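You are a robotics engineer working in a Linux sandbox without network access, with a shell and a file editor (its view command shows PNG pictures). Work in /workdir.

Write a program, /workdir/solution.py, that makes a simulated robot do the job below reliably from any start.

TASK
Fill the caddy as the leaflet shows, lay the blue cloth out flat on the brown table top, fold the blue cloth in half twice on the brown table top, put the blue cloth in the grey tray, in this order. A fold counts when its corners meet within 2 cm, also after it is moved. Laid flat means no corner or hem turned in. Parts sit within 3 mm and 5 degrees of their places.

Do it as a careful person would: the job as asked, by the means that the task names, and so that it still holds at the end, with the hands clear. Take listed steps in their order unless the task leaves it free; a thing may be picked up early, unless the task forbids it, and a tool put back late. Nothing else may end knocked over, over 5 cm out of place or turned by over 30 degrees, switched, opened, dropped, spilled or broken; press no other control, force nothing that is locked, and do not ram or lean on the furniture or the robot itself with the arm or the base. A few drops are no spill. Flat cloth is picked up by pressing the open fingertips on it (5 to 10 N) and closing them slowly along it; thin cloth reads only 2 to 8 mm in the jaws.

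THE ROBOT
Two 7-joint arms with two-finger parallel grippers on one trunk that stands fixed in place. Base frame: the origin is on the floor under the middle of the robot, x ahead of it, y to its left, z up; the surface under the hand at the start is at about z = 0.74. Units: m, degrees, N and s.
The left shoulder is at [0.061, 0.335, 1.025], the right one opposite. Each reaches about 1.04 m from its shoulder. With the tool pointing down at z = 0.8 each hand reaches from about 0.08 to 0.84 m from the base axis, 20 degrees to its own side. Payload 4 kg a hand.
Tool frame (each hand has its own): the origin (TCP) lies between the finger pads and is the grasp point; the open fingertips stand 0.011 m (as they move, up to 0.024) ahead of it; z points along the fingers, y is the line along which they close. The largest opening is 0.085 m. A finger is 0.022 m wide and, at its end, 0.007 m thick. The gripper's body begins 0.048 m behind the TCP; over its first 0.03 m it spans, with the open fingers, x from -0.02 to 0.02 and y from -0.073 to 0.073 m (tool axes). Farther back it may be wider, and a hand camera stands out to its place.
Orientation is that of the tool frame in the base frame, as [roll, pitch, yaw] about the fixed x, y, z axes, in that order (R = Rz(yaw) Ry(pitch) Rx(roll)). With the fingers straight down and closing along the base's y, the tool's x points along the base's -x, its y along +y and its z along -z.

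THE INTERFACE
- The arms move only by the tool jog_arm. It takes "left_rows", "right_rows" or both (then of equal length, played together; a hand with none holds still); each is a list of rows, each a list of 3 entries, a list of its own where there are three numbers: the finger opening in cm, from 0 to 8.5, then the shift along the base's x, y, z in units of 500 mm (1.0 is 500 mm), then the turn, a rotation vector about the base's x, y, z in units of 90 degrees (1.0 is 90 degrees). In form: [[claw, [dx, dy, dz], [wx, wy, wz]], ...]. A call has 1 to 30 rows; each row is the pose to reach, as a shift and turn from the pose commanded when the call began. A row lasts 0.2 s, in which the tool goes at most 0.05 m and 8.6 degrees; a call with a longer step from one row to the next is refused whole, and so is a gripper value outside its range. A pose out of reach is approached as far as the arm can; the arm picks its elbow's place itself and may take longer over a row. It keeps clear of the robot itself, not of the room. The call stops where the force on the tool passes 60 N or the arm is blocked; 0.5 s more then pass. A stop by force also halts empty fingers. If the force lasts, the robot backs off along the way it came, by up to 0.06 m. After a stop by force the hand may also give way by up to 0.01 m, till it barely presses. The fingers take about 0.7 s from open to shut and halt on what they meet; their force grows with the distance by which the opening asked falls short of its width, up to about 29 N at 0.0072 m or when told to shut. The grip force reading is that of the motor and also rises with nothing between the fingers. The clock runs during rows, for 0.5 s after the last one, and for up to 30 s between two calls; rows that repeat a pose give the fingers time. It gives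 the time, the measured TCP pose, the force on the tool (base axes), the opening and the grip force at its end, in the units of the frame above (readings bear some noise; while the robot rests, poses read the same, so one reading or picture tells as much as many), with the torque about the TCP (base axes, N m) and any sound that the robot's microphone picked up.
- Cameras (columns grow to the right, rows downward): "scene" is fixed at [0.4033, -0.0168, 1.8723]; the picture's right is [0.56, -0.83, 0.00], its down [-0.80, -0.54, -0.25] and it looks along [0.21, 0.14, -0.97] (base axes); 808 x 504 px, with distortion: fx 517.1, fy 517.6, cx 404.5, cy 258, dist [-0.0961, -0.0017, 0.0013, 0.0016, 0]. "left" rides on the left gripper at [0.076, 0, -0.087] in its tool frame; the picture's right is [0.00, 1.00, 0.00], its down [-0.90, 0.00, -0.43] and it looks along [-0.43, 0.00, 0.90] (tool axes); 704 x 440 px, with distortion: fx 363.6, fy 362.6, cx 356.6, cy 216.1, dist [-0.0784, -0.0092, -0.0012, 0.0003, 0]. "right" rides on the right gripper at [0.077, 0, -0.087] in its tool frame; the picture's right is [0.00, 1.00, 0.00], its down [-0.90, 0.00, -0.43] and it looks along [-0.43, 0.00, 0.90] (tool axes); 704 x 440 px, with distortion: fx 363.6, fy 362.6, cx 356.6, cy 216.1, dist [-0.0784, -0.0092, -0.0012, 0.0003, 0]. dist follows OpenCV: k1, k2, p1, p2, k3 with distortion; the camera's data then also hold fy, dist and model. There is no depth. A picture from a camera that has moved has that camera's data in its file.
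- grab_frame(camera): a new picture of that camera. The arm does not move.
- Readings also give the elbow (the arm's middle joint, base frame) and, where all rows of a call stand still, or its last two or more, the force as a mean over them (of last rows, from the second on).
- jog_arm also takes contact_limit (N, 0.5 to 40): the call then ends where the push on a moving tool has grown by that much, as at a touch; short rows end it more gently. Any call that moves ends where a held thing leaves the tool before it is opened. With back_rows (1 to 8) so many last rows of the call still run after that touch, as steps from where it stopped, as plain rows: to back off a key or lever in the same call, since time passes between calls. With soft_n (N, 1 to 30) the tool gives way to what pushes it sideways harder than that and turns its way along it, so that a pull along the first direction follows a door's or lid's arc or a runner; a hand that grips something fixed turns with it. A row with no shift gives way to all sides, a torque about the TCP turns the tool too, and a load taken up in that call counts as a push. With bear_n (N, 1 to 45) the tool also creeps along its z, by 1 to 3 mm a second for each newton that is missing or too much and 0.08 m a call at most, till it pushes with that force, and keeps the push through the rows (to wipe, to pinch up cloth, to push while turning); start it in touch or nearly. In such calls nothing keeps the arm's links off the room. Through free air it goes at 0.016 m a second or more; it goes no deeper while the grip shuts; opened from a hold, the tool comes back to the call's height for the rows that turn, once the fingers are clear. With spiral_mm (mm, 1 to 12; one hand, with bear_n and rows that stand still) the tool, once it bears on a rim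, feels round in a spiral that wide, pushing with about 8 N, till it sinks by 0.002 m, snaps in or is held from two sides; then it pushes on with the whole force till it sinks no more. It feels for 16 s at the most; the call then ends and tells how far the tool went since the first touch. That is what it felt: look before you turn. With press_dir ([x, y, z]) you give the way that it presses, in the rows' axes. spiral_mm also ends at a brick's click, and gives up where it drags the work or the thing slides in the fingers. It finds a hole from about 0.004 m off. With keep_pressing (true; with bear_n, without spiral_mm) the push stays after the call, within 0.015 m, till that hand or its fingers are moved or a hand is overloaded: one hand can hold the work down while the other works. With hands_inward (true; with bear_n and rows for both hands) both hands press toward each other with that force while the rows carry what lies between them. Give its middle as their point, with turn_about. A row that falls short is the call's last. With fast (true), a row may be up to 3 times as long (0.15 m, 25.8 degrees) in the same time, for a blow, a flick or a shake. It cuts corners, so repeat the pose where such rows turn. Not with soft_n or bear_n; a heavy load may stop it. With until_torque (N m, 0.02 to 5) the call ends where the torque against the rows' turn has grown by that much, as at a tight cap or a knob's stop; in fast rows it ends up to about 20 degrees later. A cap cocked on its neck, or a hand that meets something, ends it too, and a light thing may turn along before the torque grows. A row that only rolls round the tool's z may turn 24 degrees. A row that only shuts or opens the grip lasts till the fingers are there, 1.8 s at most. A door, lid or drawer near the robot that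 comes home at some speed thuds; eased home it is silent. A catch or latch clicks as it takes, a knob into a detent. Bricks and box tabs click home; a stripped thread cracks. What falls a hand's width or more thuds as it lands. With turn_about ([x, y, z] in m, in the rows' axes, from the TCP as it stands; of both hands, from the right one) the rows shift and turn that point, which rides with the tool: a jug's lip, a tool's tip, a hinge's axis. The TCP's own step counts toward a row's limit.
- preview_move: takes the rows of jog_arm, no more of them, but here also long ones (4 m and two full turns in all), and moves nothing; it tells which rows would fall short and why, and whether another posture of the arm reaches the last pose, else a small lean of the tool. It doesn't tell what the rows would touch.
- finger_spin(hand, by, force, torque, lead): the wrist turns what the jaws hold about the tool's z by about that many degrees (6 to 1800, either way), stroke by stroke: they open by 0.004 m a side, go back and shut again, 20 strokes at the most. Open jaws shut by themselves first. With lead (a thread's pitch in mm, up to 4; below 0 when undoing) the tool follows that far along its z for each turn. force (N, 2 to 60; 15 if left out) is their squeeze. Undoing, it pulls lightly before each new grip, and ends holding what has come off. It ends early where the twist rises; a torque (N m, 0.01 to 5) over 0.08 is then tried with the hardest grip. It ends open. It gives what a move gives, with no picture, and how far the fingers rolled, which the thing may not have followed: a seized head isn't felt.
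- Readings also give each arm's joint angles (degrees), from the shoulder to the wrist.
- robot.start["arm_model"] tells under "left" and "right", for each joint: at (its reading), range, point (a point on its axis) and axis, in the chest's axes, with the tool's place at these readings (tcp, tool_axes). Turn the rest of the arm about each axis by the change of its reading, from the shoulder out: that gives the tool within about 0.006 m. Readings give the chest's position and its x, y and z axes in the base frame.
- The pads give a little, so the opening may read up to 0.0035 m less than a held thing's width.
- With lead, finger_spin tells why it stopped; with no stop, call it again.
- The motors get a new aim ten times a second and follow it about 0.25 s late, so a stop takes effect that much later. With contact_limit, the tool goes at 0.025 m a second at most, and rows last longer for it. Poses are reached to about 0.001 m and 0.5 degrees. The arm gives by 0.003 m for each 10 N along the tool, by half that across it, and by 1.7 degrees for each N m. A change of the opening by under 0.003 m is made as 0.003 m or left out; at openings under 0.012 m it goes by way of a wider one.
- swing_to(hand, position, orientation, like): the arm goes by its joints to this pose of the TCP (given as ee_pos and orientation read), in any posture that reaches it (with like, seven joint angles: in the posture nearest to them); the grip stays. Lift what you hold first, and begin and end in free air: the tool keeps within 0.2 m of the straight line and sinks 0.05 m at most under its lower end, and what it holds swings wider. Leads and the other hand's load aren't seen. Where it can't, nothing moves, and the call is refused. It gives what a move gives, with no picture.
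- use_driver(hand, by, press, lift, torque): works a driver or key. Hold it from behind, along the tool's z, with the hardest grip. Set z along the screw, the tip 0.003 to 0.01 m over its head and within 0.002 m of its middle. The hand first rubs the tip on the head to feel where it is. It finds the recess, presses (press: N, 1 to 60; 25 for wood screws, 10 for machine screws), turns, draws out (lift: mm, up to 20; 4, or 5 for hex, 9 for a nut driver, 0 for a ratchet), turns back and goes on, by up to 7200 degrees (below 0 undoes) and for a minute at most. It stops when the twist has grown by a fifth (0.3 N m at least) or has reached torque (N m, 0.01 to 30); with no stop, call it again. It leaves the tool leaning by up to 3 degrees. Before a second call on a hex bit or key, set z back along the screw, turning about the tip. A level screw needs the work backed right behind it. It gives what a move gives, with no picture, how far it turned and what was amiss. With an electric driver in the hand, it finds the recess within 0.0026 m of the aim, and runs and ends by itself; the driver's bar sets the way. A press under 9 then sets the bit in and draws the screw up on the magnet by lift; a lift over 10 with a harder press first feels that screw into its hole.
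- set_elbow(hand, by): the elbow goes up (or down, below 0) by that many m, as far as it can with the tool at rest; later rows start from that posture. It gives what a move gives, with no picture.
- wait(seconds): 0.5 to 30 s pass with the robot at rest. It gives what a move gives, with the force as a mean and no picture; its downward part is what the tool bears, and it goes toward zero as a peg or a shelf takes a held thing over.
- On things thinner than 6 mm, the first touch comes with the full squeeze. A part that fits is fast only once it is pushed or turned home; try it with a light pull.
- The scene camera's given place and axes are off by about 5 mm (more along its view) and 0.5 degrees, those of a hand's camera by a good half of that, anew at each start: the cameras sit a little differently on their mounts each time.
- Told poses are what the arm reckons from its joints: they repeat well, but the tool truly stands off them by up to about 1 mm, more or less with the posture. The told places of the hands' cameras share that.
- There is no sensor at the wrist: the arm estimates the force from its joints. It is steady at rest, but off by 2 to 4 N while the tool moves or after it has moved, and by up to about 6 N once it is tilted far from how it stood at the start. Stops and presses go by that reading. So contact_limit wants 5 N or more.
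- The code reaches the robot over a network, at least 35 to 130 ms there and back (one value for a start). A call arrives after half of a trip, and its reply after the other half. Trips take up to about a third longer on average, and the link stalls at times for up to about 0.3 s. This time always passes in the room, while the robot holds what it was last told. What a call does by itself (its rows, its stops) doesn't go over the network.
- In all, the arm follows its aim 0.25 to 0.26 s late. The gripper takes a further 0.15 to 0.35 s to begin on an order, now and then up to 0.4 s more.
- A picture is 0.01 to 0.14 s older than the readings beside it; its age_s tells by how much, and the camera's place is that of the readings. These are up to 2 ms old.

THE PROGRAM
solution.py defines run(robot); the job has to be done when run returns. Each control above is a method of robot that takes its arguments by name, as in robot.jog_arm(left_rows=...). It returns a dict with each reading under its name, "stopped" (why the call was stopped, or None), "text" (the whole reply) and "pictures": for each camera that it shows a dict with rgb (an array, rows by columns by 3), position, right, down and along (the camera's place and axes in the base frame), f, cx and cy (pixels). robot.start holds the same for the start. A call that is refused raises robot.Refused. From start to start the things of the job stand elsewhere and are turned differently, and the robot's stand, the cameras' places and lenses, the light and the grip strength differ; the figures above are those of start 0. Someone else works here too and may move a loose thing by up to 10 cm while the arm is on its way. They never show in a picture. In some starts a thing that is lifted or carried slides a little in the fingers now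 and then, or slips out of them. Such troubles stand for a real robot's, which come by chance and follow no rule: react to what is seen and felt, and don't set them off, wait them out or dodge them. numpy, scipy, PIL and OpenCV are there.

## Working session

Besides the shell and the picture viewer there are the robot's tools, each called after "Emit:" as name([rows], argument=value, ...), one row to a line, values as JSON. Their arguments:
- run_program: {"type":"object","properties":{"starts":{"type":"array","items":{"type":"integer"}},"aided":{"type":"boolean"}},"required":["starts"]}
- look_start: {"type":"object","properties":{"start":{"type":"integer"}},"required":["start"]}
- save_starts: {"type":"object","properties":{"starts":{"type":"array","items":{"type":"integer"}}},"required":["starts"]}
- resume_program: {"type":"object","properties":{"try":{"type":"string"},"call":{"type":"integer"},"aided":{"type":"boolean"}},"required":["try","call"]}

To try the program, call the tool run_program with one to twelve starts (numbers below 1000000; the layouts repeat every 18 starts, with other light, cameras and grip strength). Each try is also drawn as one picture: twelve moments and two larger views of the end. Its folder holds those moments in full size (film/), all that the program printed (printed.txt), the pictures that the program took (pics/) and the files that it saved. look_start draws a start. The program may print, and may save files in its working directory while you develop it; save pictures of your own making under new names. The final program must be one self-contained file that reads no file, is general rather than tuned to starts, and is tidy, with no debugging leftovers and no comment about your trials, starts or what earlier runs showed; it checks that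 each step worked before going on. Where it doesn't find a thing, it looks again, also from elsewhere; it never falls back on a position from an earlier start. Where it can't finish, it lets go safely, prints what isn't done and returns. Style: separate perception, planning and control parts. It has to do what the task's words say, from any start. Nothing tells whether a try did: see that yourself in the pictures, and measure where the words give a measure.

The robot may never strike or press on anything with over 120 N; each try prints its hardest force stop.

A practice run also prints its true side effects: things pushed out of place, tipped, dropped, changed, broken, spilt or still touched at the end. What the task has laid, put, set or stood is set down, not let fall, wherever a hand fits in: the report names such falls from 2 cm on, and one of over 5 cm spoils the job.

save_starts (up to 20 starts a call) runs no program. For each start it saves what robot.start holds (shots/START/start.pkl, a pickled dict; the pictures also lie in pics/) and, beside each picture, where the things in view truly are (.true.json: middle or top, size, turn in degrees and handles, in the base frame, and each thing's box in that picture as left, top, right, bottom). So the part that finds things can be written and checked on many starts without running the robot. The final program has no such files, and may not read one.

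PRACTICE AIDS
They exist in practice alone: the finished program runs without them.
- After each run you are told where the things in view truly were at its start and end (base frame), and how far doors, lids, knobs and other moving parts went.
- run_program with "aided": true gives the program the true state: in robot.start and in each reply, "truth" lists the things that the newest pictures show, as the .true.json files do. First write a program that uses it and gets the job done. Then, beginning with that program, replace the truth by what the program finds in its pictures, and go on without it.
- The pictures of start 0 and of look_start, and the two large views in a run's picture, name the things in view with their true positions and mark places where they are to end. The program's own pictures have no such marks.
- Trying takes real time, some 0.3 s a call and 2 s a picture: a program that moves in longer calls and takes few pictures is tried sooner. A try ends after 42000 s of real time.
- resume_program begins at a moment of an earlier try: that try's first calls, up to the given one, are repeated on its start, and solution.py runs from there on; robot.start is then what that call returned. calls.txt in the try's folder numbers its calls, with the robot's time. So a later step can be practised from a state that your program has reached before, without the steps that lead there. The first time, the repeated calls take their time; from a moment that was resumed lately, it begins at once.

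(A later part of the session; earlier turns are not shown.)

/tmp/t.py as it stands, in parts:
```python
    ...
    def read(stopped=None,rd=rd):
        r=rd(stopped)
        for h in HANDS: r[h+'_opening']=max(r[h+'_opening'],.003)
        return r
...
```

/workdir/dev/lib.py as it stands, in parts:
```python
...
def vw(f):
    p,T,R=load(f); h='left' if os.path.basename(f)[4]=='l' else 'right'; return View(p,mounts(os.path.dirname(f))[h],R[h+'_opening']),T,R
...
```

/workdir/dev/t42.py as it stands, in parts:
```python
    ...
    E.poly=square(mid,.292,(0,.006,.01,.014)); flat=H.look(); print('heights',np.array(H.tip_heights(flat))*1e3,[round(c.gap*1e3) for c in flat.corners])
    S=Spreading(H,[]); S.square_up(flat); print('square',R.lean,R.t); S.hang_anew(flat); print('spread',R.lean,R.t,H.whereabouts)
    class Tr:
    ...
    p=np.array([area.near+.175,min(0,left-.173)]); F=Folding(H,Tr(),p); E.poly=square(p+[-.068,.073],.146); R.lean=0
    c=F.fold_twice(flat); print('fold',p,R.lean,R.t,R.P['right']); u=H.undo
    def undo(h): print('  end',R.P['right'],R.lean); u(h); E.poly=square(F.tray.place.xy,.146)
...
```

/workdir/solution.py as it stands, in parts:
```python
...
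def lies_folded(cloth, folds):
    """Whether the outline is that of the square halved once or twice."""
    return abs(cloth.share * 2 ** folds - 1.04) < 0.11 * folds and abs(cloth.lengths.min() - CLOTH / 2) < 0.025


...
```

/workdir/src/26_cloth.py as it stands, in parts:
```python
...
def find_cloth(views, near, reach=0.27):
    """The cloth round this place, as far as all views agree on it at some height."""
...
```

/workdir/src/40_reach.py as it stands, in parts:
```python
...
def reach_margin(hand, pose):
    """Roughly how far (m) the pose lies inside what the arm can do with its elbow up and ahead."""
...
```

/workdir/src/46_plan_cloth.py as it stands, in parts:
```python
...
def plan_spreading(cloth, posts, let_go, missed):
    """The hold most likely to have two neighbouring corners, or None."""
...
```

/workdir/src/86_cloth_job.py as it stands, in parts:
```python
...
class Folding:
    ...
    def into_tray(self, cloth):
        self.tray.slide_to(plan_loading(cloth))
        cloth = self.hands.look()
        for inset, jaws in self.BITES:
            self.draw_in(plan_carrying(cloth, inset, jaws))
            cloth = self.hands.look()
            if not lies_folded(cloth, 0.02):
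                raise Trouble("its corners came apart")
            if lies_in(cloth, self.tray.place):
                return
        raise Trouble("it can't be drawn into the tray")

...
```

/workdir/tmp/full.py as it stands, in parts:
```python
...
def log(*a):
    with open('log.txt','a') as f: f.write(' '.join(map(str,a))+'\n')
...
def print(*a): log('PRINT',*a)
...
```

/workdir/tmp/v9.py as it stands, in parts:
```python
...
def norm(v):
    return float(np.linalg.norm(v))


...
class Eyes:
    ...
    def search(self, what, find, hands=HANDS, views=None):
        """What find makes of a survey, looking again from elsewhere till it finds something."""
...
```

```bash
cd /workdir; sed -i 's/lies_folded(cloth, 0.02)/lies_folded(cloth, 0.022)/' src/86_cloth_job.py; sed -i 's/S.square_up(flat);/S.square_up(S.turn_out(flat),0); S.pull(flat,0,.01);/; s/F.fold_twice(flat)/F.fold_twice(flat,.02)/' dev/t42.py; python3 dev/t42.py 2>&1 | cut -c1-220 | head -30; cat > dev/t50.py <<'E'
exec(open('/workdir/dev/lib.py').read())
import importlib
for d in sys.argv[1:]:
    L=open(d+'/log.txt').read().split('\n'); n=None
    for l in L:
        if l.startswith('LOOK'): n=int(re.search(r'#(\d+)',l)[1]); sh=float(l.split()[2])
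        m=re.match(r'  take #\d+  (l:c.*)',l)
        if m and n:
            (va,T,_),(vb,T,_)=vw(f'{d}/p{n-1:03d}l_look.pkl'),vw(f'{d}/p{n:03d}r_look.pkl'); c=find_cloth([va,vb],T['blue cloth']['centre'][:2]); C=np.array(T['blue cloth']['own_corners'])
            h=plan_spreading(c,[],[],[]); s=''
            if sh>.86:
                for j in range(4):
                    k=max(c.corners,key=lambda k:-k.inward@(C[j,:2]-c.middle)); s+=f" c{j}:{(C[j,:2]-k.point)@k.inward*1e3:.0f}"
            old=re.findall(r'[lr]:c\d',m[1])
            new=[f"{k[0]}:c{np.argmin(np.linalg.norm(C[:,:2]-p.xy,axis=1))}({np.linalg.norm(C[:,:2]-p.xy,axis=1).min()*1e3:.0f}) y{p.yaw:.0f}>{h.yaws[k]:.0f} ln{norm(p.lean):.0f} m{reach_margin(k,p)*1e3:.0f}" for k,p in h.pinches.items()] if h else None
            print(d[-3:],n,sh,s,*old,'->',*(new or ['none']),h and round(h.way)); n=None
E
python3 dev/t50.py runs/057_start108 runs/057_start109 runs/057_start113 runs/052_start103
```

```text
heights [ 2.    7.42 11.53 14.44] [0, 1, 2, 6]
square 6.000000000000026 36.29999999999998
spread 24.00000000000002 61.20000000000026 [ 0.47 -0.2 ]
fold [ 0.51 -0.12] 22.99999999999998 91.10000000000058 Pose(pos=array([ 0.46, -0.17,  1.06]), yaw=np.float64(-270.0), lean=(np.float64(-0.0), np.float64(-0.0)))
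  tray [(array([ 0.68, -0.3 ]), -270, 0), (array([ 0.53, -0.3 ]), -270, 0), (array([ 0.53, -0.24]), -270, 0)]
  end Pose(pos=array([ 0.68, -0.3 ,  0.77]), yaw=np.float64(-225.05499526424865), lean=(np.float64(-0.0), np.float64(-0.0))) 22.99999999999998
heights [ 1.25  7.09 10.46 14.58] [0, 1, 2, 5]
square 8.99979556760416 36.69999999999998
spread 24.00000000000002 60.60000000000024 [ 0.51 -0.21]
fold [ 0.54 -0.11] 8.000000000000071 89.70000000000056 Pose(pos=array([ 0.49, -0.17,  1.06]), yaw=np.float64(-270.0), lean=(np.float64(-0.0), np.float64(-0.0)))
  tray [(array([ 0.71, -0.3 ]), -270, 0), (array([ 0.56, -0.3 ]), -270, 0), (array([ 0.56, -0.23]), -270, 0)]
  end Pose(pos=array([ 0.71, -0.3 ,  0.77]), yaw=np.float64(-225.0550047450498), lean=(np.float64(-0.0), np.float64(-0.0))) 8.000000000000071
heights [ 2.    7.42 11.53 14.44] [0, 1, 2, 6]
square 0.9999999999999002 35.49999999999998
spread 24.00000000000002 60.400000000000254 [0.47 0.  ]
fold [0.51 0.  ] 13.999999999999973 90.50000000000057 Pose(pos=array([ 0.46, -0.06,  1.06]), yaw=np.float64(-270.0), lean=(np.float64(-0.0), np.float64(-0.0)))
  tray [(array([ 0.68, -0.3 ]), -270, 0), (array([ 0.53, -0.3 ]), -270, 0), (array([ 0.53, -0.12]), -270, 0)]
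  end Pose(pos=array([ 0.68, -0.18,  0.77]), yaw=np.float64(-225.05496810655325), lean=(np.float64(-0.0), np.float64(-0.0))) 13.999999999999973
heights [ 2.    7.42 11.53 14.44] [0, 1, 2, 6]
square 0.9999999999999002 35.49999999999998
spread 15.999999999999972 59.40000000000024 [ 0.51 -0.01]
fold [0.54 0.  ] 0.9999999999999002 88.50000000000054 Pose(pos=array([ 0.49, -0.06,  1.06]), yaw=np.float64(-270.0), lean=(np.float64(-0.0), np.float64(-0.0)))
  tray [(array([ 0.71, -0.3 ]), -270, 0), (array([ 0.56, -0.3 ]), -270, 0), (array([ 0.56, -0.12]), -270, 0)]
  end Pose(pos=array([ 0.71, -0.18,  0.77]), yaw=np.float64(-225.05503299004909), lean=(np.float64(-0.0), np.float64(-0.0))) 0.9999999999999002
heights [ 2.    7.42 11.53 14.44] [0, 1, 2, 6]
square 4.999999999999992 36.29999999999998
spread 24.00000000000002 60.60000000000025 [ 0.47 -0.13]
fold [ 0.51 -0.03] 9.999999999999902 89.90000000000056 Pose(pos=array([ 0.46, -0.09,  1.06]), yaw=np.float64(-270.0), lean=(np.float64(-0.0), np.float64(-0.0)))
  tray [(array([ 0.68, -0.3 ]), -270, 0), (array([ 0.53, -0.3 ]), -270, 0), (array([ 0.53, -0.15]), -270, 0)]
  end Pose(pos=array([ 0.68, -0.22,  0.77]), yaw=np.float64(-225.0549824931993), lean=(np.float64(-0.0), np.float64(-0.0))) 9.999999999999902
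108 187 0.22  l:c3 r:c2 -> l:c3(21) y-69>-135 ln0 m160 r:c2(26) y-244>-225 ln0 m38 0
108 205 0.62  l:c0 r:c1 -> l:c0(33) y-187>-180 ln0 m159 r:c1(13) y-172>-180 ln0 m194 180
108 223 0.8  l:c0 r:c3 -> l:c0(31) y-86>-180 ln0 m155 r:c3(33) y-87>-180 ln7 m1 0
108 237 0.82  l:c0 r:c1 -> l:c0(27) y-86>-180 ln0 m148 r:c3(36) y-86>-180 ln0 m0 0
108 254 0.4  l:c3 r:c1 -> l:c0(30) y-172>-180 ln0 m93 r:c1(46) y-244>-225 ln0 m120 0
108 272 0.35  l:c3 r:c0 -> l:c3(35) y-108>-180 ln0 m203 r:c0(31) y-141>-180 ln0 m96 0
108 290 0.75  l:c0 r:c1 -> l:c1(31) y-285>-360 ln0 m170 r:c0(31) y-93>-180 ln0 m101 180
108 304 0.75  l:c0 r:c1 -> l:c1(31) y-285>-360 ln0 m166 r:c0(31) y-93>-180 ln0 m101 180
108 379 0.99  c0:-1 c1:28 c2:3 c3:9 l:c3 r:c2 -> l:c3(57) y-237>-225 ln0 m146 r:c2(31) y-183>-180 ln0 m141 180
108 456 1.01  c0:1 c1:14 c2:1 c3:30 l:c0 r:c1 -> l:c0(29) y-174>-180 ln0 m118 r:c1(41) y-172>-180 ln0 m60 0
108 530 0.98  c0:2 c1:27 c2:1 c3:12 l:c3 r:c2 -> l:c3(31) y-186>-180 ln0 m126 r:c2(32) y-186>-180 ln0 m139 180
109 90 0.3  l:c0 r:c2 -> l:c0(28) y-359>-405 ln0 m158 r:c2(28) y-125>-135 ln0 m150 180
109 110 0.48  l:c0 r:c3 -> l:c0(37) y-228>-315 ln0 m205 r:c1(34) y-133>-180 ln0 m112 0
109 129 0.73  l:c3 r:c2 -> l:c0(36) y-126>-135 ln0 m88 r:c1(37) y-184>-180 ln0 m124 0
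109 341 0.72  l:c3 r:c2 -> l:c3(32) y-227>-180 ln0 m46 r:c2(30) y-231>-180 ln0 m159 0
109 359 0.92  c0:-2 c1:-4 c2:43 c3:41 l:c0 r:c1 -> l:c0(30) y-176>-180 ln0 m152 r:c1(33) y-176>-180 ln0 m95 180
109 379 0.95  c0:3 c1:21 c2:6 c3:61 l:c2 r:c1 -> l:c1(39) y-146>-225 ln0 m141 r:c2(26) y-86>-180 ln0 m147 180
109 399 0.95  c0:2 c1:39 c2:5 c3:7 l:c3 r:c0 -> l:c3(31) y-169>-180 ln0 m184 r:c0(30) y-165>-180 ln0 m100 180
109 419 0.96  c0:-4 c1:5 c2:3 c3:30 l:c2 r:c1 -> l:c2(33) y-174>-180 ln0 m101 r:c1(30) y-178>-180 ln0 m118 0
109 509 1.0  c0:-1 c1:3 c2:0 c3:14 l:c1 r:c0 -> l:c2(31) y-182>-180 ln0 m105 r:c1(30) y-179>-180 ln0 m133 0
109 607 1.0  c0:-1 c1:1 c2:1 c3:24 l:c1 r:c0 -> l:c2(32) y-179>-180 ln0 m120 r:c1(30) y-177>-180 ln0 m135 0
109 707 1.01  c0:-3 c1:1 c2:2 c3:23 l:c3 r:c0 -> l:c2(32) y-178>-180 ln0 m131 r:c1(29) y-177>-180 ln0 m139 0
109 797 0.99  c0:-2 c1:13 c2:27 c3:14 l:c2 r:c1 -> l:c1(29) y-263>-180 ln13 m4 r:c0(33) y-268>-180 ln0 m109 0
109 815 0.82  l:c3 r:c0 -> l:c3(11) y-175>-180 ln0 m165 r:c0(31) y-180>-180 ln0 m83 180
109 832 0.47  l:c3 r:c1 -> l:c3(30) y-187>-135 ln0 m69 r:c1(21) y-142>-45 ln0 m186 0
109 851 0.41  l:c2 r:c1 -> l:c2(31) y-141>-180 ln0 m141 r:c1(32) y-127>-180 ln0 m122 180
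113 140 0.27  l:c0 r:c2 -> l:c3(26) y-84>-135 ln0 m161 r:c2(21) y-210>-225 ln0 m75 0
113 160 0.42  l:c0 r:c3 -> l:c0(53) y-213>-315 ln0 m169 r:c3(20) y-184>-225 ln0 m199 0
113 190 0.59  l:c0 r:c3 -> l:c0(19) y-174>-135 ln7 m2 r:c3(35) y-187>-180 ln0 m169 0
113 208 0.88  c0:-2 c1:2 c2:-4 c3:35 l:c1 r:c2 -> l:c1(30) y-181>-180 ln0 m134 r:c2(32) y-170>-180 ln0 m65 180
113 274 1.01  c0:6 c1:3 c2:5 c3:19 l:c0 r:c3 -> l:c0(29) y-186>-180 ln5 m1 r:c3(19) y-189>-180 ln0 m145 0
113 356 1.02  c0:13 c1:2 c2:1 c3:32 l:c1 r:c0 -> l:c1(30) y-178>-180 ln0 m160 r:c2(29) y-171>-180 ln0 m60 180
113 433 1.0  c0:15 c1:2 c2:7 c3:40 l:c2 r:c1 -> l:c2(27) y-269>-360 ln0 m162 r:c1(33) y-90>-180 ln0 m129 0
113 510 1.01  c0:17 c1:4 c2:14 c3:12 l:c3 r:c2 -> l:c2(30) y-176>-180 ln6 m2 r:c1(30) y-188>-180 ln0 m146 0
113 602 1.03  c0:9 c1:2 c2:12 c3:21 l:c0 r:c1 -> l:c0(30) y-185>-180 ln0 m166 r:c1(31) y-181>-180 ln0 m59 180
103 91 0.35  l:c0 r:c3 -> l:c0(37) y-89>-180 ln0 m195 r:c3(32) y-77>-180 ln12 m2 0
103 110 0.38  l:c0 r:c3 -> l:c0(38) y-94>-180 ln0 m193 r:c3(32) y-85>-180 ln13 m2 0
103 124 0.4  l:c0 r:c3 -> l:c0(41) y-95>-180 ln0 m191 r:c3(31) y-88>-180 ln13 m1 0
103 138 0.41  l:c0 r:c3 -> l:c3(32) y-270>-180 ln0 m92 r:c0(38) y-205>-135 ln0 m108 180
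103 152 0.42  l:c0 r:c2 -> l:c3(31) y-274>-180 ln0 m87 r:c0(35) y-181>-135 ln0 m113 180
103 170 0.46  l:c0 r:c3 -> l:c0(38) y-226>-315 ln0 m211 r:c3(31) y-143>-180 ln0 m89 0
103 189 0.82  l:c3 r:c2 -> l:c3(34) y-270>-180 ln5 m2 r:c2(32) y-276>-180 ln0 m150 0
103 208 0.95  c0:-3 c1:22 c2:-5 c3:7 l:c0 r:c3 -> l:c3(29) y-162>-180 ln0 m79 r:c2(36) y-179>-180 ln0 m85 0
103 220 0.94  c0:-3 c1:22 c2:1 c3:10 l:c3 r:c2 -> l:c3(31) y-166>-180 ln0 m78 r:c2(31) y-178>-180 ln0 m80 0
103 252 0.97  c0:-2 c1:26 c2:-2 c3:3 l:c0 r:c3 -> l:c3(30) y-183>-180 ln0 m65 r:c2(32) y-183>-180 ln0 m91 0
103 290 0.91  c0:-4 c1:25 c2:-3 c3:4 l:c1 r:c2 -> l:c0(32) y-179>-180 ln0 m72 r:c3(41) y-185>-180 ln0 m80 0
```

```bash
cd /workdir; cat > build.sh <<'E'
#!/bin/sh
cd /workdir; cat src/*.py > solution.py; python3 dev/names.py solution.py; python3 -c "import ast;ast.parse(open('solution.py').read())"; wc -l solution.py; md5sum solution.py
E
sh build.sh; cp solution.py tmp/sol_v9.py; python3 - <<'P'
exec(open('/workdir/dev/lib.py').read())
# strict fold check on stored looks
for d in sorted(glob.glob('runs/052*')+glob.glob('runs/057*')):
    s=open(d+'/log.txt').read().split('FOLD1')[1]; out=[]
    for l in [l for l in s.split('\n') if l.startswith('LOOK')][:3]:
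        n=int(re.search(r'#(\d+)',l)[1]); (va,T,_),(vb,T,_)=vw(f'{d}/p{n-1:03d}l_look.pkl'),vw(f'{d}/p{n:03d}r_look.pkl'); c=find_cloth([va,vb],T['blue cloth']['centre'][:2]); C=np.array(T['blue cloth']['own_corners'])
        out.append((round(max(norm(a-b) for a in C for b in C)*1e3),bool(lies_folded(c,.0108)),bool(lies_folded(c,.022))))
    print(d[-3:],out)
P
```

```text
2022 solution.py
bb165d80e6cb68810212d52257d8e6c5  solution.py
102 [(22, False, True), (22, False, True), (19, False, False)]
103 [(22, False, True), (22, False, True), (45, False, False)]
104 [(53, False, False), (53, False, False), (26, False, True)]
105 [(21, False, True), (21, False, True), (17, False, True)]
106 [(14, True, True), (14, True, True), (44, False, True)]
107 [(17, True, True), (17, True, True), (16, True, True)]
108 [(16, True, True), (16, True, True), (12, True, True)]
109 [(26, False, False), (26, False, False), (21, False, True)]
110 [(44, False, True), (44, False, True), (44, False, False)]
111 [(13, True, True), (13, True, True), (12, True, True)]
112 [(11, True, True), (11, True, True), (13, False, True)]
113 [(23, False, True), (24, False, True), (33, False, False)]
```

Emit:
run_program(starts=[114,115,116,117,118,119,120,121,122,123,124,125])

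```text
start 114: the program ran to its end; ended at 909 s after 504 calls; force stops 0; side effects: none; picture: runs/058_start114/film.png
truly, at the start (base frame, m): cleaning caddy middle [0.583, 0.378, 0.755], turned 85.0 degrees; screen cleaner middle [0.423, 0.255, 0.791], turned 108.0 degrees; dusting brush middle [0.662, 0.474, 0.783], turned 160.0 degrees; swab tube middle [0.506, 0.349, 0.782], turned 158.0 degrees; putty tub middle [0.407, 0.432, 0.769], turned -33.0 degrees; blue cloth middle [0.585, 0.12, 0.756], its own corners [[0.484, 0.163, 0.746], [0.54, 0.124, 0.741], [0.625, 0.011, 0.741], [0.605, 0.227, 0.741]], 23% lying open; brown table top top [0.74, -0.18, 0.74], turned -90.0 degrees; cloth tray top [0.692, -0.145, 0.744], turned -83.0 degrees; grey tray middle [0.692, -0.145, 0.752], turned -83.0 degrees; white spacer middle [0.49, -0.36, 0.751], turned -90.0 degrees; white spacer middle [0.565, -0.36, 0.751], turned -90.0 degrees; white spacer middle [0.49, -0.406, 0.751], turned -90.0 degrees; teal patch lead middle [0.708, 0.653, 0.743]; white spacer middle [0.565, -0.406, 0.751], turned -90.0 degrees
truly, at the end (base frame, m): cleaning caddy middle [0.583, 0.381, 0.755], turned 85.0 degrees; screen cleaner middle [0.576, 0.308, 0.799], turned -149.0 degrees; dusting brush middle [0.58, 0.355, 0.791], turned -156.0 degrees; swab tube middle [0.584, 0.4, 0.79], turned -124.0 degrees; putty tub middle [0.588, 0.452, 0.777], turned 37.0 degrees; blue cloth middle [0.686, -0.156, 0.748], its own corners [[0.612, -0.086, 0.749], [0.615, -0.092, 0.75], [0.618, -0.097, 0.753], [0.611, -0.087, 0.745]], 26% lying open; brown table top top [0.74, -0.18, 0.74], turned -90.0 degrees; cloth tray top [0.692, -0.146, 0.744], turned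 -81.0 degrees; grey tray middle [0.692, -0.146, 0.752], turned -81.0 degrees; white spacer middle [0.565, -0.36, 0.751], turned -90.0 degrees; white spacer middle [0.565, -0.406, 0.751], turned -90.0 degrees; blue node board middle [0.68, -0.476, 0.765], turned -90.0 degrees; white spacer middle [0.565, -0.452, 0.751], turned -90.0 degrees; white spacer middle [0.49, -0.36, 0.751], turned -90.0 degrees; white spacer middle [0.49, -0.406, 0.751], turned -90.0 degrees; white spacer middle [0.565, -0.498, 0.751], turned -90.0 degrees
cloth: its corners came apart; beginning anew

start 115: the program ran to its end; ended at 790 s after 434 calls; force stops 0; side effects: none; picture: runs/058_start115/film.png
truly, at the start (base frame, m): cleaning caddy middle [0.61, 0.381, 0.755], turned 166.0 degrees; screen cleaner middle [0.619, 0.248, 0.791], turned -163.0 degrees; dusting brush middle [0.464, 0.347, 0.783], turned -176.0 degrees; swab tube middle [0.304, 0.314, 0.782], turned -112.0 degrees; putty tub middle [0.471, 0.171, 0.769], turned -63.0 degrees; blue cloth middle [0.506, -0.06, 0.761], its own corners [[0.415, 0.0, 0.754], [0.443, -0.052, 0.741], [0.563, -0.159, 0.744], [0.533, 0.006, 0.741]], 23% lying open; brown table top top [0.64, -0.33, 0.74], turned -90.0 degrees; cloth tray top [0.382, -0.257, 0.744], turned -96.0 degrees; teal patch lead middle [0.607, 0.503, 0.743]; grey tray middle [0.382, -0.257, 0.752], turned -96.0 degrees; teal plug middle [0.718, 0.483, 0.746], turned -90.0 degrees; black usb lead middle [0.622, 0.591, 0.743]; teal plug middle [0.718, 0.523, 0.746], turned -90.0 degrees; black usb plug middle [0.716, 0.571, 0.744], turned -90.0 degrees; black usb plug middle [0.716, 0.611, 0.744], turned -90.0 degrees; pink patch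 lead middle [0.607, 0.679, 0.743]
truly, at the end (base frame, m): cleaning caddy middle [0.609, 0.381, 0.755], turned 165.0 degrees; screen cleaner middle [0.681, 0.362, 0.799], turned -7.0 degrees; dusting brush middle [0.633, 0.375, 0.791], turned -28.0 degrees; swab tube middle [0.591, 0.386, 0.79], turned 47.0 degrees; putty tub middle [0.54, 0.398, 0.777], turned 107.0 degrees; blue cloth middle [0.391, -0.249, 0.748], its own corners [[0.321, -0.171, 0.745], [0.325, -0.177, 0.755], [0.334, -0.176, 0.749], [0.33, -0.18, 0.749]], 27% lying open; brown table top top [0.64, -0.33, 0.74], turned -90.0 degrees; cloth tray top [0.386, -0.257, 0.744], turned -95.0 degrees; white spacer middle [0.39, -0.51, 0.751], turned -90.0 degrees; grey tray middle [0.386, -0.257, 0.752], turned -95.0 degrees; white spacer middle [0.465, -0.51, 0.751], turned -90.0 degrees; white spacer middle [0.39, -0.556, 0.751], turned -90.0 degrees; white spacer middle [0.465, -0.556, 0.751], turned -90.0 degrees; white spacer middle [0.39, -0.602, 0.751], turned -90.0 degrees; white spacer middle [0.465, -0.602, 0.751], turned -90.0 degrees; white spacer middle [0.39, -0.648, 0.751], turned -90.0 degrees

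start 116: the program ran to its end; ended at 466 s after 266 calls; force stops 0; side effects: none; picture: runs/058_start116/film.png
truly, at the start (base frame, m): cleaning caddy middle [0.697, 0.301, 0.755], turned 84.0 degrees; screen cleaner middle [0.551, 0.275, 0.791], turned -152.0 degrees; dusting brush middle [0.609, 0.248, 0.783], turned -102.0 degrees; swab tube middle [0.459, 0.438, 0.782], turned 78.0 degrees; putty tub middle [0.46, 0.356, 0.769], turned 67.0 degrees; blue cloth middle [0.619, 0.092, 0.756], its own corners [[0.514, 0.145, 0.747], [0.554, 0.108, 0.741], [0.661, -0.002, 0.741], [0.751, 0.135, 0.768]], 28% lying open; brown table top top [0.74, -0.18, 0.74], turned -90.0 degrees; cloth tray top [0.518, -0.133, 0.744], turned -83.0 degrees; grey tray middle [0.518, -0.133, 0.752], turned -83.0 degrees; white spacer middle [0.49, -0.36, 0.751], turned -90.0 degrees; white spacer middle [0.565, -0.36, 0.751], turned -90.0 degrees; white spacer middle [0.49, -0.406, 0.751], turned -90.0 degrees; white spacer middle [0.565, -0.406, 0.751], turned -90.0 degrees
truly, at the end (base frame, m): cleaning caddy middle [0.697, 0.301, 0.755], turned 84.0 degrees; screen cleaner middle [0.689, 0.228, 0.799], turned -26.0 degrees; dusting brush middle [0.694, 0.276, 0.791], turned -50.0 degrees; swab tube middle [0.699, 0.32, 0.79], turned 134.0 degrees; putty tub middle [0.704, 0.372, 0.777], turned 147.0 degrees; blue cloth middle [0.504, -0.14, 0.747], its own corners [[0.429, -0.07, 0.748], [0.433, -0.074, 0.751], [0.432, -0.08, 0.751], [0.431, -0.075, 0.747]], 26% lying open; brown table top top [0.74, -0.18, 0.74], turned -90.0 degrees; cloth tray top [0.516, -0.128, 0.744], turned -83.0 degrees; white spacer middle [0.49, -0.36, 0.751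], turned -90.0 degrees; white spacer middle [0.565, -0.36, 0.751], turned -90.0 degrees; grey tray middle [0.516, -0.128, 0.752], turned -83.0 degrees; white spacer middle [0.49, -0.406, 0.751], turned -90.0 degrees; white spacer middle [0.565, -0.406, 0.751], turned -90.0 degrees; white spacer middle [0.49, -0.452, 0.751], turned -90.0 degrees; white spacer middle [0.565, -0.452, 0.751], turned -90.0 degrees; white spacer middle [0.49, -0.498, 0.751], turned -90.0 degrees

start 117: the program ran to its end; ended at 674 s after 426 calls; force stops 0; side effects: none; picture: runs/058_start117/film.png
truly, at the start (base frame, m): cleaning caddy middle [0.477, 0.101, 0.755], turned -3.0 degrees; screen cleaner middle [0.642, 0.138, 0.791], turned 125.0 degrees; dusting brush middle [0.699, 0.25, 0.783], turned 129.0 degrees; swab tube middle [0.513, 0.232, 0.782], turned 23.0 degrees; putty tub middle [0.459, 0.31, 0.769], turned 109.0 degrees; blue cloth middle [0.6, -0.079, 0.756], its own corners [[0.491, -0.039, 0.741], [0.535, -0.074, 0.741], [0.667, -0.166, 0.741], [0.622, -0.026, 0.756]], 26% lying open; brown table top top [0.74, -0.33, 0.74], turned -90.0 degrees; cloth tray top [0.543, -0.339, 0.744], turned -96.0 degrees; grey tray middle [0.543, -0.339, 0.752], turned -96.0 degrees; white spacer middle [0.49, -0.51, 0.751], turned -90.0 degrees; white spacer middle [0.565, -0.51, 0.751], turned -90.0 degrees; white spacer middle [0.49, -0.556, 0.751], turned -90.0 degrees; white spacer middle [0.565, -0.556, 0.751], turned -90.0 degrees
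truly, at the end (base frame, m): cleaning caddy middle [0.478, 0.105, 0.755], turned -3.0 degrees; screen cleaner middle [0.404, 0.11, 0.799], turned 143.0 degrees; dusting brush middle [0.452, 0.108, 0.791], turned 132.0 degrees; swab tube middle [0.496, 0.105, 0.79], turned 33.0 degrees; putty tub middle [0.549, 0.102, 0.777], turned 112.0 degrees; blue cloth middle [0.542, -0.334, 0.747], its own corners [[0.489, -0.246, 0.751], [0.492, -0.253, 0.75], [0.491, -0.259, 0.75], [0.489, -0.248, 0.745]], 27% lying open; brown table top top [0.74, -0.33, 0.74], turned -90.0 degrees; cloth tray top [0.545, -0.336, 0.744], turned -95.0 degrees; white spacer middle [0.565, -0.51, 0.751], turned -90.0 degrees; white spacer middle [0.49, -0.51, 0.751], turned -90.0 degrees; white spacer middle [0.565, -0.556, 0.751], turned -90.0 degrees; white spacer middle [0.49, -0.556, 0.751], turned -90.0 degrees; white spacer middle [0.565, -0.602, 0.751], turned -90.0 degrees; grey tray middle [0.545, -0.336, 0.752], turned -95.0 degrees; white spacer middle [0.49, -0.602, 0.751], turned -90.0 degrees; white spacer middle [0.565, -0.648, 0.751], turned -90.0 degrees
screen cleaner: it does not go into its hole; looking again

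start 118: the program ran to its end; ended at 637 s after 369 calls; force stops 0; side effects: none; picture: runs/058_start118/film.png
truly, at the start (base frame, m): cleaning caddy middle [0.657, 0.415, 0.755], turned 35.0 degrees; screen cleaner middle [0.562, 0.261, 0.791], turned 66.0 degrees; dusting brush middle [0.376, 0.28, 0.783], turned -14.0 degrees; swab tube middle [0.447, 0.351, 0.782], turned 123.0 degrees; putty tub middle [0.484, 0.475, 0.769], turned 151.0 degrees; blue cloth middle [0.568, 0.105, 0.76], its own corners [[0.477, 0.156, 0.755], [0.517, 0.068, 0.742], [0.624, 0.003, 0.741], [0.545, 0.169, 0.741]], 19% lying open; brown table top top [0.69, -0.18, 0.74], turned -90.0 degrees; cloth tray top [0.534, -0.145, 0.744], turned -90.0 degrees; grey tray middle [0.534, -0.145, 0.752], turned -90.0 degrees; teal patch lead middle [0.658, 0.653, 0.743]; white spacer middle [0.515, -0.36, 0.751], turned -90.0 degrees; white spacer middle [0.44, -0.36, 0.751], turned -90.0 degrees; teal plug middle [0.768, 0.633, 0.746], turned -90.0 degrees; white spacer middle [0.515, -0.406, 0.751], turned -90.0 degrees; black usb lead middle [0.672, 0.741, 0.743]; white spacer middle [0.44, -0.406, 0.751], turned -90.0 degrees
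truly, at the end (base frame, m): cleaning caddy middle [0.656, 0.417, 0.755], turned 35.0 degrees; screen cleaner middle [0.595, 0.375, 0.799], turned 111.0 degrees; dusting brush middle [0.635, 0.403, 0.791], turned 35.0 degrees; swab tube middle [0.67, 0.428, 0.79], turned 153.0 degrees; putty tub middle [0.713, 0.459, 0.777], turned 168.0 degrees; blue cloth middle [0.53, -0.151, 0.747], its own corners [[0.462, -0.073, 0.745], [0.469, -0.081, 0.761], [0.473, -0.077, 0.759], [0.468, -0.085, 0.758]], 26% lying open; brown table top top [0.69, -0.18, 0.74], turned -90.0 degrees; cloth tray top [0.533, -0.144, 0.744], turned -89.0 degrees; white spacer middle [0.515, -0.36, 0.751], turned -90.0 degrees; white spacer middle [0.44, -0.36, 0.751], turned -90.0 degrees; white spacer middle [0.515, -0.406, 0.751], turned -90.0 degrees; grey tray middle [0.533, -0.144, 0.752], turned -89.0 degrees; white spacer middle [0.44, -0.406, 0.751], turned -90.0 degrees; white spacer middle [0.515, -0.452, 0.751], turned -90.0 degrees; white spacer middle [0.44, -0.452, 0.751], turned -90.0 degrees; white spacer middle [0.515, -0.498, 0.751], turned -90.0 degrees

start 119: the program ran to its end; ended at 531 s after 302 calls; force stops 0; side effects: none; picture: runs/058_start119/film.png
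truly, at the start (base frame, m): cleaning caddy middle [0.578, 0.442, 0.755], turned 157.0 degrees; screen cleaner middle [0.525, 0.315, 0.791], turned 55.0 degrees; dusting brush middle [0.406, 0.325, 0.783], turned -17.0 degrees; swab tube middle [0.574, 0.174, 0.782], turned 64.0 degrees; putty tub middle [0.41, 0.239, 0.769], turned 51.0 degrees; blue cloth middle [0.538, 0.027, 0.756], its own corners [[0.422, 0.051, 0.748], [0.466, -0.01, 0.741], [0.607, -0.041, 0.741], [0.575, 0.08, 0.748]], 28% lying open; brown table top top [0.69, -0.28, 0.74], turned -90.0 degrees; cloth tray top [0.665, -0.371, 0.744], turned -90.0 degrees; teal patch lead middle [0.658, 0.553, 0.743]
truly, at the end (base frame, m): cleaning caddy middle [0.578, 0.443, 0.755], turned 157.0 degrees; screen cleaner middle [0.646, 0.414, 0.799], turned -150.0 degrees; dusting brush middle [0.601, 0.433, 0.791], turned 170.0 degrees; swab tube middle [0.561, 0.449, 0.79], turned -122.0 degrees; putty tub middle [0.512, 0.47, 0.777], turned -133.0 degrees; blue cloth middle [0.663, -0.376, 0.747], its own corners [[0.597, -0.295, 0.745], [0.6, -0.303, 0.755], [0.614, -0.296, 0.753], [0.607, -0.307, 0.756]], 27% lying open; brown table top top [0.69, -0.28, 0.74], turned -90.0 degrees; cloth tray top [0.666, -0.369, 0.744], turned -91.0 degrees; blue node board middle [0.63, -0.576, 0.765], turned -90.0 degrees; grey tray middle [0.666, -0.369, 0.752], turned -91.0 degrees; white spacer middle [0.515, -0.506, 0.751], turned -90.0 degrees; white spacer middle [0.515, -0.46, 0.751], turned -90.0 degrees; white spacer middle [0.515, -0.552, 0.751], turned -90.0 degrees; cluster leaflet middle [0.809, -0.705, 0.873], turned -90.0 degrees; white spacer middle [0.515, -0.598, 0.751], turned -90.0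 degrees; vented cover middle [0.63, -0.705, 0.758], turned -90.0 degrees

start 120: the program ran to its end; ended at 399 s after 233 calls; force stops 0; side effects: none; picture: runs/058_start120/film.png
truly, at the start (base frame, m): cleaning caddy middle [0.63, 0.287, 0.755], turned -119.0 degrees; screen cleaner middle [0.437, 0.405, 0.791], turned -56.0 degrees; dusting brush middle [0.482, 0.186, 0.783], turned -170.0 degrees; swab tube middle [0.518, 0.414, 0.782], turned 124.0 degrees; putty tub middle [0.478, 0.249, 0.769], turned -113.0 degrees; blue cloth middle [0.49, 0.069, 0.761], its own corners [[0.388, 0.103, 0.752], [0.441, 0.065, 0.741], [0.524, -0.033, 0.741], [0.485, 0.125, 0.747]], 22% lying open; brown table top top [0.69, -0.23, 0.74], turned -90.0 degrees; cloth tray top [0.555, -0.206, 0.744], turned -108.0 degrees; grey tray middle [0.555, -0.206, 0.752], turned -108.0 degrees; teal patch lead middle [0.658, 0.603, 0.743]; caddy leaflet middle [0.886, 0.243, 0.873], turned -91.0 degrees; teal plug middle [0.768, 0.583, 0.746], turned -90.0 degrees
truly, at the end (base frame, m): cleaning caddy middle [0.628, 0.286, 0.755], turned -119.0 degrees; screen cleaner middle [0.663, 0.35, 0.799], turned 175.0 degrees; dusting brush middle [0.639, 0.309, 0.791], turned 127.0 degrees; swab tube middle [0.619, 0.27, 0.79], turned -4.0 degrees; putty tub middle [0.593, 0.223, 0.777], turned 144.0 degrees; blue cloth middle [0.546, -0.208, 0.747], its own corners [[0.506, -0.113, 0.748], [0.505, -0.125, 0.752], [0.51, -0.117, 0.753], [0.506, -0.116, 0.748]], 27% lying open; brown table top top [0.69, -0.23, 0.74], turned -90.0 degrees; cloth tray top [0.555, -0.204, 0.744], turned -109.0 degrees; white spacer middle [0.515, -0.41, 0.751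], turned -90.0 degrees; white spacer middle [0.515, -0.456, 0.751], turned -90.0 degrees; white spacer middle [0.44, -0.41, 0.751], turned -90.0 degrees; grey tray middle [0.555, -0.204, 0.752], turned -109.0 degrees; white spacer middle [0.44, -0.456, 0.751], turned -90.0 degrees; white spacer middle [0.515, -0.502, 0.751], turned -90.0 degrees; white spacer middle [0.44, -0.502, 0.751], turned -90.0 degrees; blue node board middle [0.63, -0.526, 0.765], turned -90.0 degrees

start 121: the program ran to its end; ended at 692 s after 370 calls; force stops 0; side effects: none; picture: runs/058_start121/film.png
truly, at the start (base frame, m): cleaning caddy middle [0.671, 0.33, 0.755], turned -104.0 degrees; screen cleaner middle [0.446, 0.169, 0.791], turned -174.0 degrees; dusting brush middle [0.562, 0.397, 0.783], turned 104.0 degrees; swab tube middle [0.482, 0.349, 0.782], turned 21.0 degrees; putty tub middle [0.535, 0.245, 0.769], turned 34.0 degrees; blue cloth middle [0.543, 0.06, 0.756], its own corners [[0.434, 0.132, 0.748], [0.466, 0.064, 0.741], [0.576, -0.029, 0.744], [0.655, 0.148, 0.742]], 35% lying open; brown table top top [0.74, -0.23, 0.74], turned -90.0 degrees; cloth tray top [0.593, -0.242, 0.744], turned -87.0 degrees; grey tray middle [0.593, -0.242, 0.752], turned -87.0 degrees; white spacer middle [0.565, -0.41, 0.751], turned -90.0 degrees; white spacer middle [0.49, -0.41, 0.751], turned -90.0 degrees; white spacer middle [0.565, -0.456, 0.751], turned -90.0 degrees; white spacer middle [0.49, -0.456, 0.751], turned -90.0 degrees; teal patch lead middle [0.708, 0.603, 0.743]
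truly, at the end (base frame, m): cleaning caddy middle [0.671, 0.329, 0.755], turned -104.0 degrees; screen cleaner middle [0.689, 0.4, 0.799], turned 103.0 degrees; dusting brush middle [0.677, 0.353, 0.791], turned -5.0 degrees; swab tube middle [0.667, 0.311, 0.79], turned -88.0 degrees; putty tub middle [0.654, 0.259, 0.777], turned -59.0 degrees; blue cloth middle [0.595, -0.238, 0.747], its own corners [[0.529, -0.159, 0.748], [0.537, -0.166, 0.752], [0.532, -0.169, 0.751], [0.528, -0.158, 0.745]], 26% lying open; brown table top top [0.74, -0.23, 0.74], turned -90.0 degrees; cloth tray top [0.596, -0.24, 0.744], turned -87.0 degrees; white spacer middle [0.565, -0.41, 0.751], turned -90.0 degrees; white spacer middle [0.565, -0.456, 0.751], turned -90.0 degrees; white spacer middle [0.49, -0.41, 0.751], turned -90.0 degrees; white spacer middle [0.565, -0.502, 0.751], turned -90.0 degrees; white spacer middle [0.49, -0.456, 0.751], turned -90.0 degrees; grey tray middle [0.596, -0.24, 0.752], turned -87.0 degrees; white spacer middle [0.49, -0.502, 0.751], turned -90.0 degrees; blue node board middle [0.68, -0.526, 0.765], turned -90.0 degrees
cloth: its corners don't meet; beginning anew

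start 122: the program ran to its end; ended at 870 s after 498 calls; force stops 0; side effects: none; picture: runs/058_start122/film.png
truly, at the start (base frame, m): cleaning caddy middle [0.591, 0.449, 0.755], turned -98.0 degrees; screen cleaner middle [0.437, 0.181, 0.791], turned -158.0 degrees; dusting brush middle [0.486, 0.321, 0.783], turned 20.0 degrees; swab tube middle [0.437, 0.438, 0.782], turned 11.0 degrees; putty tub middle [0.562, 0.201, 0.769], turned 45.0 degrees; blue cloth middle [0.481, 0.091, 0.758], its own corners [[0.372, 0.128, 0.743], [0.424, 0.081, 0.741], [0.534, -0.013, 0.741], [0.485, 0.15, 0.754]], 25% lying open; brown table top top [0.64, -0.23, 0.74], turned -90.0 degrees; cloth tray top [0.513, -0.231, 0.744], turned -116.0 degrees; grey tray middle [0.513, -0.231, 0.752], turned -116.0 degrees; caddy leaflet middle [0.806, 0.237, 0.873], turned -76.0 degrees; white spacer middle [0.465, -0.41, 0.751], turned -90.0 degrees; white spacer middle [0.39, -0.41, 0.751], turned -90.0 degrees
truly, at the end (base frame, m): cleaning caddy middle [0.592, 0.449, 0.755], turned -98.0 degrees; screen cleaner middle [0.603, 0.523, 0.799], turned 124.0 degrees; dusting brush middle [0.596, 0.476, 0.791], turned -75.0 degrees; swab tube middle [0.59, 0.431, 0.79], turned -106.0 degrees; putty tub middle [0.583, 0.379, 0.777], turned -39.0 degrees; blue cloth middle [0.503, -0.238, 0.748], its own corners [[0.476, -0.142, 0.746], [0.473, -0.143, 0.754], [0.475, -0.143, 0.754], [0.468, -0.156, 0.75]], 26% lying open; brown table top top [0.64, -0.23, 0.74], turned -90.0 degrees; cloth tray top [0.517, -0.234, 0.744], turned -115.0 degrees; white spacer middle [0.465, -0.41, 0.751], turned -90.0 degrees; white spacer middle [0.465, -0.456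, 0.751], turned -90.0 degrees; white spacer middle [0.39, -0.41, 0.751], turned -90.0 degrees; grey tray middle [0.517, -0.234, 0.752], turned -115.0 degrees; white spacer middle [0.465, -0.502, 0.751], turned -90.0 degrees; white spacer middle [0.39, -0.456, 0.751], turned -90.0 degrees; blue node board middle [0.58, -0.526, 0.765], turned -90.0 degrees; white spacer middle [0.39, -0.502, 0.751], turned -90.0 degrees
cloth: its corners don't meet; beginning anew

start 123: the program ran to its end; ended at 644 s after 354 calls; force stops 0; side effects: none; picture: runs/058_start123/film.png
truly, at the start (base frame, m): cleaning caddy middle [0.608, 0.245, 0.755], turned 81.0 degrees; screen cleaner middle [0.442, 0.204, 0.791], turned 168.0 degrees; dusting brush middle [0.555, 0.397, 0.783], turned 97.0 degrees; swab tube middle [0.523, 0.234, 0.782], turned -57.0 degrees; putty tub middle [0.473, 0.383, 0.769], turned -13.0 degrees; blue cloth middle [0.559, 0.06, 0.755], its own corners [[0.454, 0.122, 0.741], [0.496, 0.068, 0.741], [0.622, -0.032, 0.741], [0.609, 0.132, 0.742]], 26% lying open; brown table top top [0.69, -0.23, 0.74], turned -90.0 degrees; cloth tray top [0.624, -0.199, 0.744], turned -109.0 degrees; grey tray middle [0.624, -0.199, 0.752], turned -109.0 degrees; caddy leaflet middle [0.794, 0.268, 0.873], turned -87.0 degrees; white spacer middle [0.44, -0.41, 0.751], turned -90.0 degrees; white spacer middle [0.515, -0.41, 0.751], turned -90.0 degrees; white spacer middle [0.44, -0.456, 0.751], turned -90.0 degrees; white spacer middle [0.515, -0.456, 0.751], turned -90.0 degrees
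truly, at the end (base frame, m): cleaning caddy middle [0.607, 0.244, 0.755], turned 81.0 degrees; screen cleaner middle [0.595, 0.172, 0.799], turned -92.0 degrees; dusting brush middle [0.602, 0.218, 0.791], turned -170.0 degrees; swab tube middle [0.609, 0.263, 0.79], turned 18.0 degrees; putty tub middle [0.617, 0.314, 0.777], turned 51.0 degrees; blue cloth middle [0.618, -0.203, 0.747], its own corners [[0.578, -0.106, 0.745], [0.578, -0.108, 0.746], [0.59, -0.109, 0.749], [0.586, -0.123, 0.759]], 27% lying open; brown table top top [0.69, -0.23, 0.74], turned -90.0 degrees; cloth tray top [0.625, -0.199, 0.744], turned -109.0 degrees; white spacer middle [0.515, -0.41, 0.751], turned -90.0 degrees; grey tray middle [0.625, -0.199, 0.752], turned -109.0 degrees; white spacer middle [0.515, -0.456, 0.751], turned -90.0 degrees; blue node board middle [0.63, -0.526, 0.765], turned -90.0 degrees; white spacer middle [0.44, -0.41, 0.751], turned -90.0 degrees; white spacer middle [0.515, -0.502, 0.751], turned -90.0 degrees; white spacer middle [0.44, -0.456, 0.751], turned -90.0 degrees; white spacer middle [0.515, -0.548, 0.751], turned -90.0 degrees
cloth: the right arm fell short; looking again
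cloth: the left arm fell short; looking again

start 124: the program ran to its end; ended at 333 s after 205 calls; force stops 0; side effects: none; picture: runs/058_start124/film.png
truly, at the start (base frame, m): cleaning caddy middle [0.646, 0.336, 0.755], turned 32.0 degrees; screen cleaner middle [0.785, 0.549, 0.791], turned -179.0 degrees; dusting brush middle [0.553, 0.447, 0.783], turned 98.0 degrees; swab tube middle [0.737, 0.458, 0.782], turned 168.0 degrees; putty tub middle [0.476, 0.469, 0.769], turned 62.0 degrees; blue cloth middle [0.564, 0.142, 0.758], its own corners [[0.464, 0.179, 0.743], [0.513, 0.122, 0.741], [0.597, 0.036, 0.741], [0.568, 0.235, 0.741]], 22% lying open; brown table top top [0.74, -0.13, 0.74], turned -90.0 degrees; cloth tray top [0.617, -0.106, 0.744], turned -84.0 degrees; teal patch lead middle [0.708, 0.703, 0.743]; grey tray middle [0.617, -0.106, 0.752], turned -84.0 degrees; white spacer middle [0.49, -0.31, 0.751], turned -90.0 degrees; black usb lead middle [0.722, 0.791, 0.743]; teal plug middle [0.818, 0.683, 0.746], turned -90.0 degrees
truly, at the end (base frame, m): cleaning caddy middle [0.645, 0.338, 0.755], turned 32.0 degrees; screen cleaner middle [0.582, 0.299, 0.799], turned -167.0 degrees; dusting brush middle [0.622, 0.324, 0.791], turned 116.0 degrees; swab tube middle [0.659, 0.347, 0.79], turned -73.0 degrees; putty tub middle [0.705, 0.376, 0.777], turned 72.0 degrees; blue cloth middle [0.613, -0.101, 0.747], its own corners [[0.537, -0.031, 0.746], [0.543, -0.032, 0.747], [0.545, -0.039, 0.751], [0.537, -0.036, 0.745]], 27% lying open; brown table top top [0.74, -0.13, 0.74], turned -90.0 degrees; cloth tray top [0.617, -0.101, 0.744], turned -85.0 degrees; white spacer middle [0.565, -0.31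, 0.751], turned -90.0 degrees; white spacer middle [0.565, -0.356, 0.751], turned -90.0 degrees; grey tray middle [0.617, -0.101, 0.752], turned -85.0 degrees; white spacer middle [0.49, -0.31, 0.751], turned -90.0 degrees; white spacer middle [0.565, -0.402, 0.751], turned -90.0 degrees; white spacer middle [0.49, -0.356, 0.751], turned -90.0 degrees; blue node board middle [0.68, -0.426, 0.765], turned -90.0 degrees; white spacer middle [0.49, -0.402, 0.751], turned -90.0 degrees

start 125: the program ran to its end; ended at 397 s after 240 calls; force stops 0; side effects: none; picture: runs/058_start125/film.png
truly, at the start (base frame, m): cleaning caddy middle [0.591, 0.309, 0.755], turned 84.0 degrees; screen cleaner middle [0.315, 0.405, 0.791], turned -58.0 degrees; dusting brush middle [0.564, 0.484, 0.783], turned 49.0 degrees; swab tube middle [0.424, 0.272, 0.782], turned -29.0 degrees; putty tub middle [0.474, 0.339, 0.769], turned 178.0 degrees; blue cloth middle [0.524, 0.104, 0.758], its own corners [[0.426, 0.16, 0.75], [0.46, 0.113, 0.741], [0.545, 0.004, 0.741], [0.573, 0.146, 0.753]], 26% lying open; brown table top top [0.64, -0.18, 0.74], turned -90.0 degrees; cloth tray top [0.463, -0.182, 0.744], turned -86.0 degrees; grey tray middle [0.463, -0.182, 0.752], turned -86.0 degrees; white spacer middle [0.39, -0.36, 0.751], turned -90.0 degrees; teal patch lead middle [0.608, 0.653, 0.743]; white spacer middle [0.465, -0.36, 0.751], turned -90.0 degrees
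truly, at the end (base frame, m): cleaning caddy middle [0.591, 0.311, 0.755], turned 84.0 degrees; screen cleaner middle [0.583, 0.238, 0.799], turned 12.0 degrees; dusting brush middle [0.589, 0.286, 0.791], turned 114.0 degrees; swab tube middle [0.593, 0.329, 0.79], turned 67.0 degrees; putty tub middle [0.599, 0.381, 0.777], turned -97.0 degrees; blue cloth middle [0.459, -0.19, 0.747], its own corners [[0.39, -0.113, 0.746], [0.397, -0.121, 0.748], [0.39, -0.125, 0.753], [0.389, -0.114, 0.745]], 27% lying open; brown table top top [0.64, -0.18, 0.74], turned -90.0 degrees; cloth tray top [0.465, -0.183, 0.744], turned -85.0 degrees; white spacer middle [0.465, -0.36, 0.751], turned -90.0 degrees; white spacer middle [0.39, -0.36, 0.751], turned -90.0 degrees; white spacer middle [0.465, -0.406, 0.751], turned -90.0 degrees; white spacer middle [0.39, -0.406, 0.751], turned -90.0 degrees; white spacer middle [0.465, -0.452, 0.751], turned -90.0 degrees; grey tray middle [0.465, -0.183, 0.752], turned -85.0 degrees; white spacer middle [0.39, -0.452, 0.751], turned -90.0 degrees; white spacer middle [0.465, -0.498, 0.751], turned -90.0 degrees
cloth: the right arm fell short; looking again
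```

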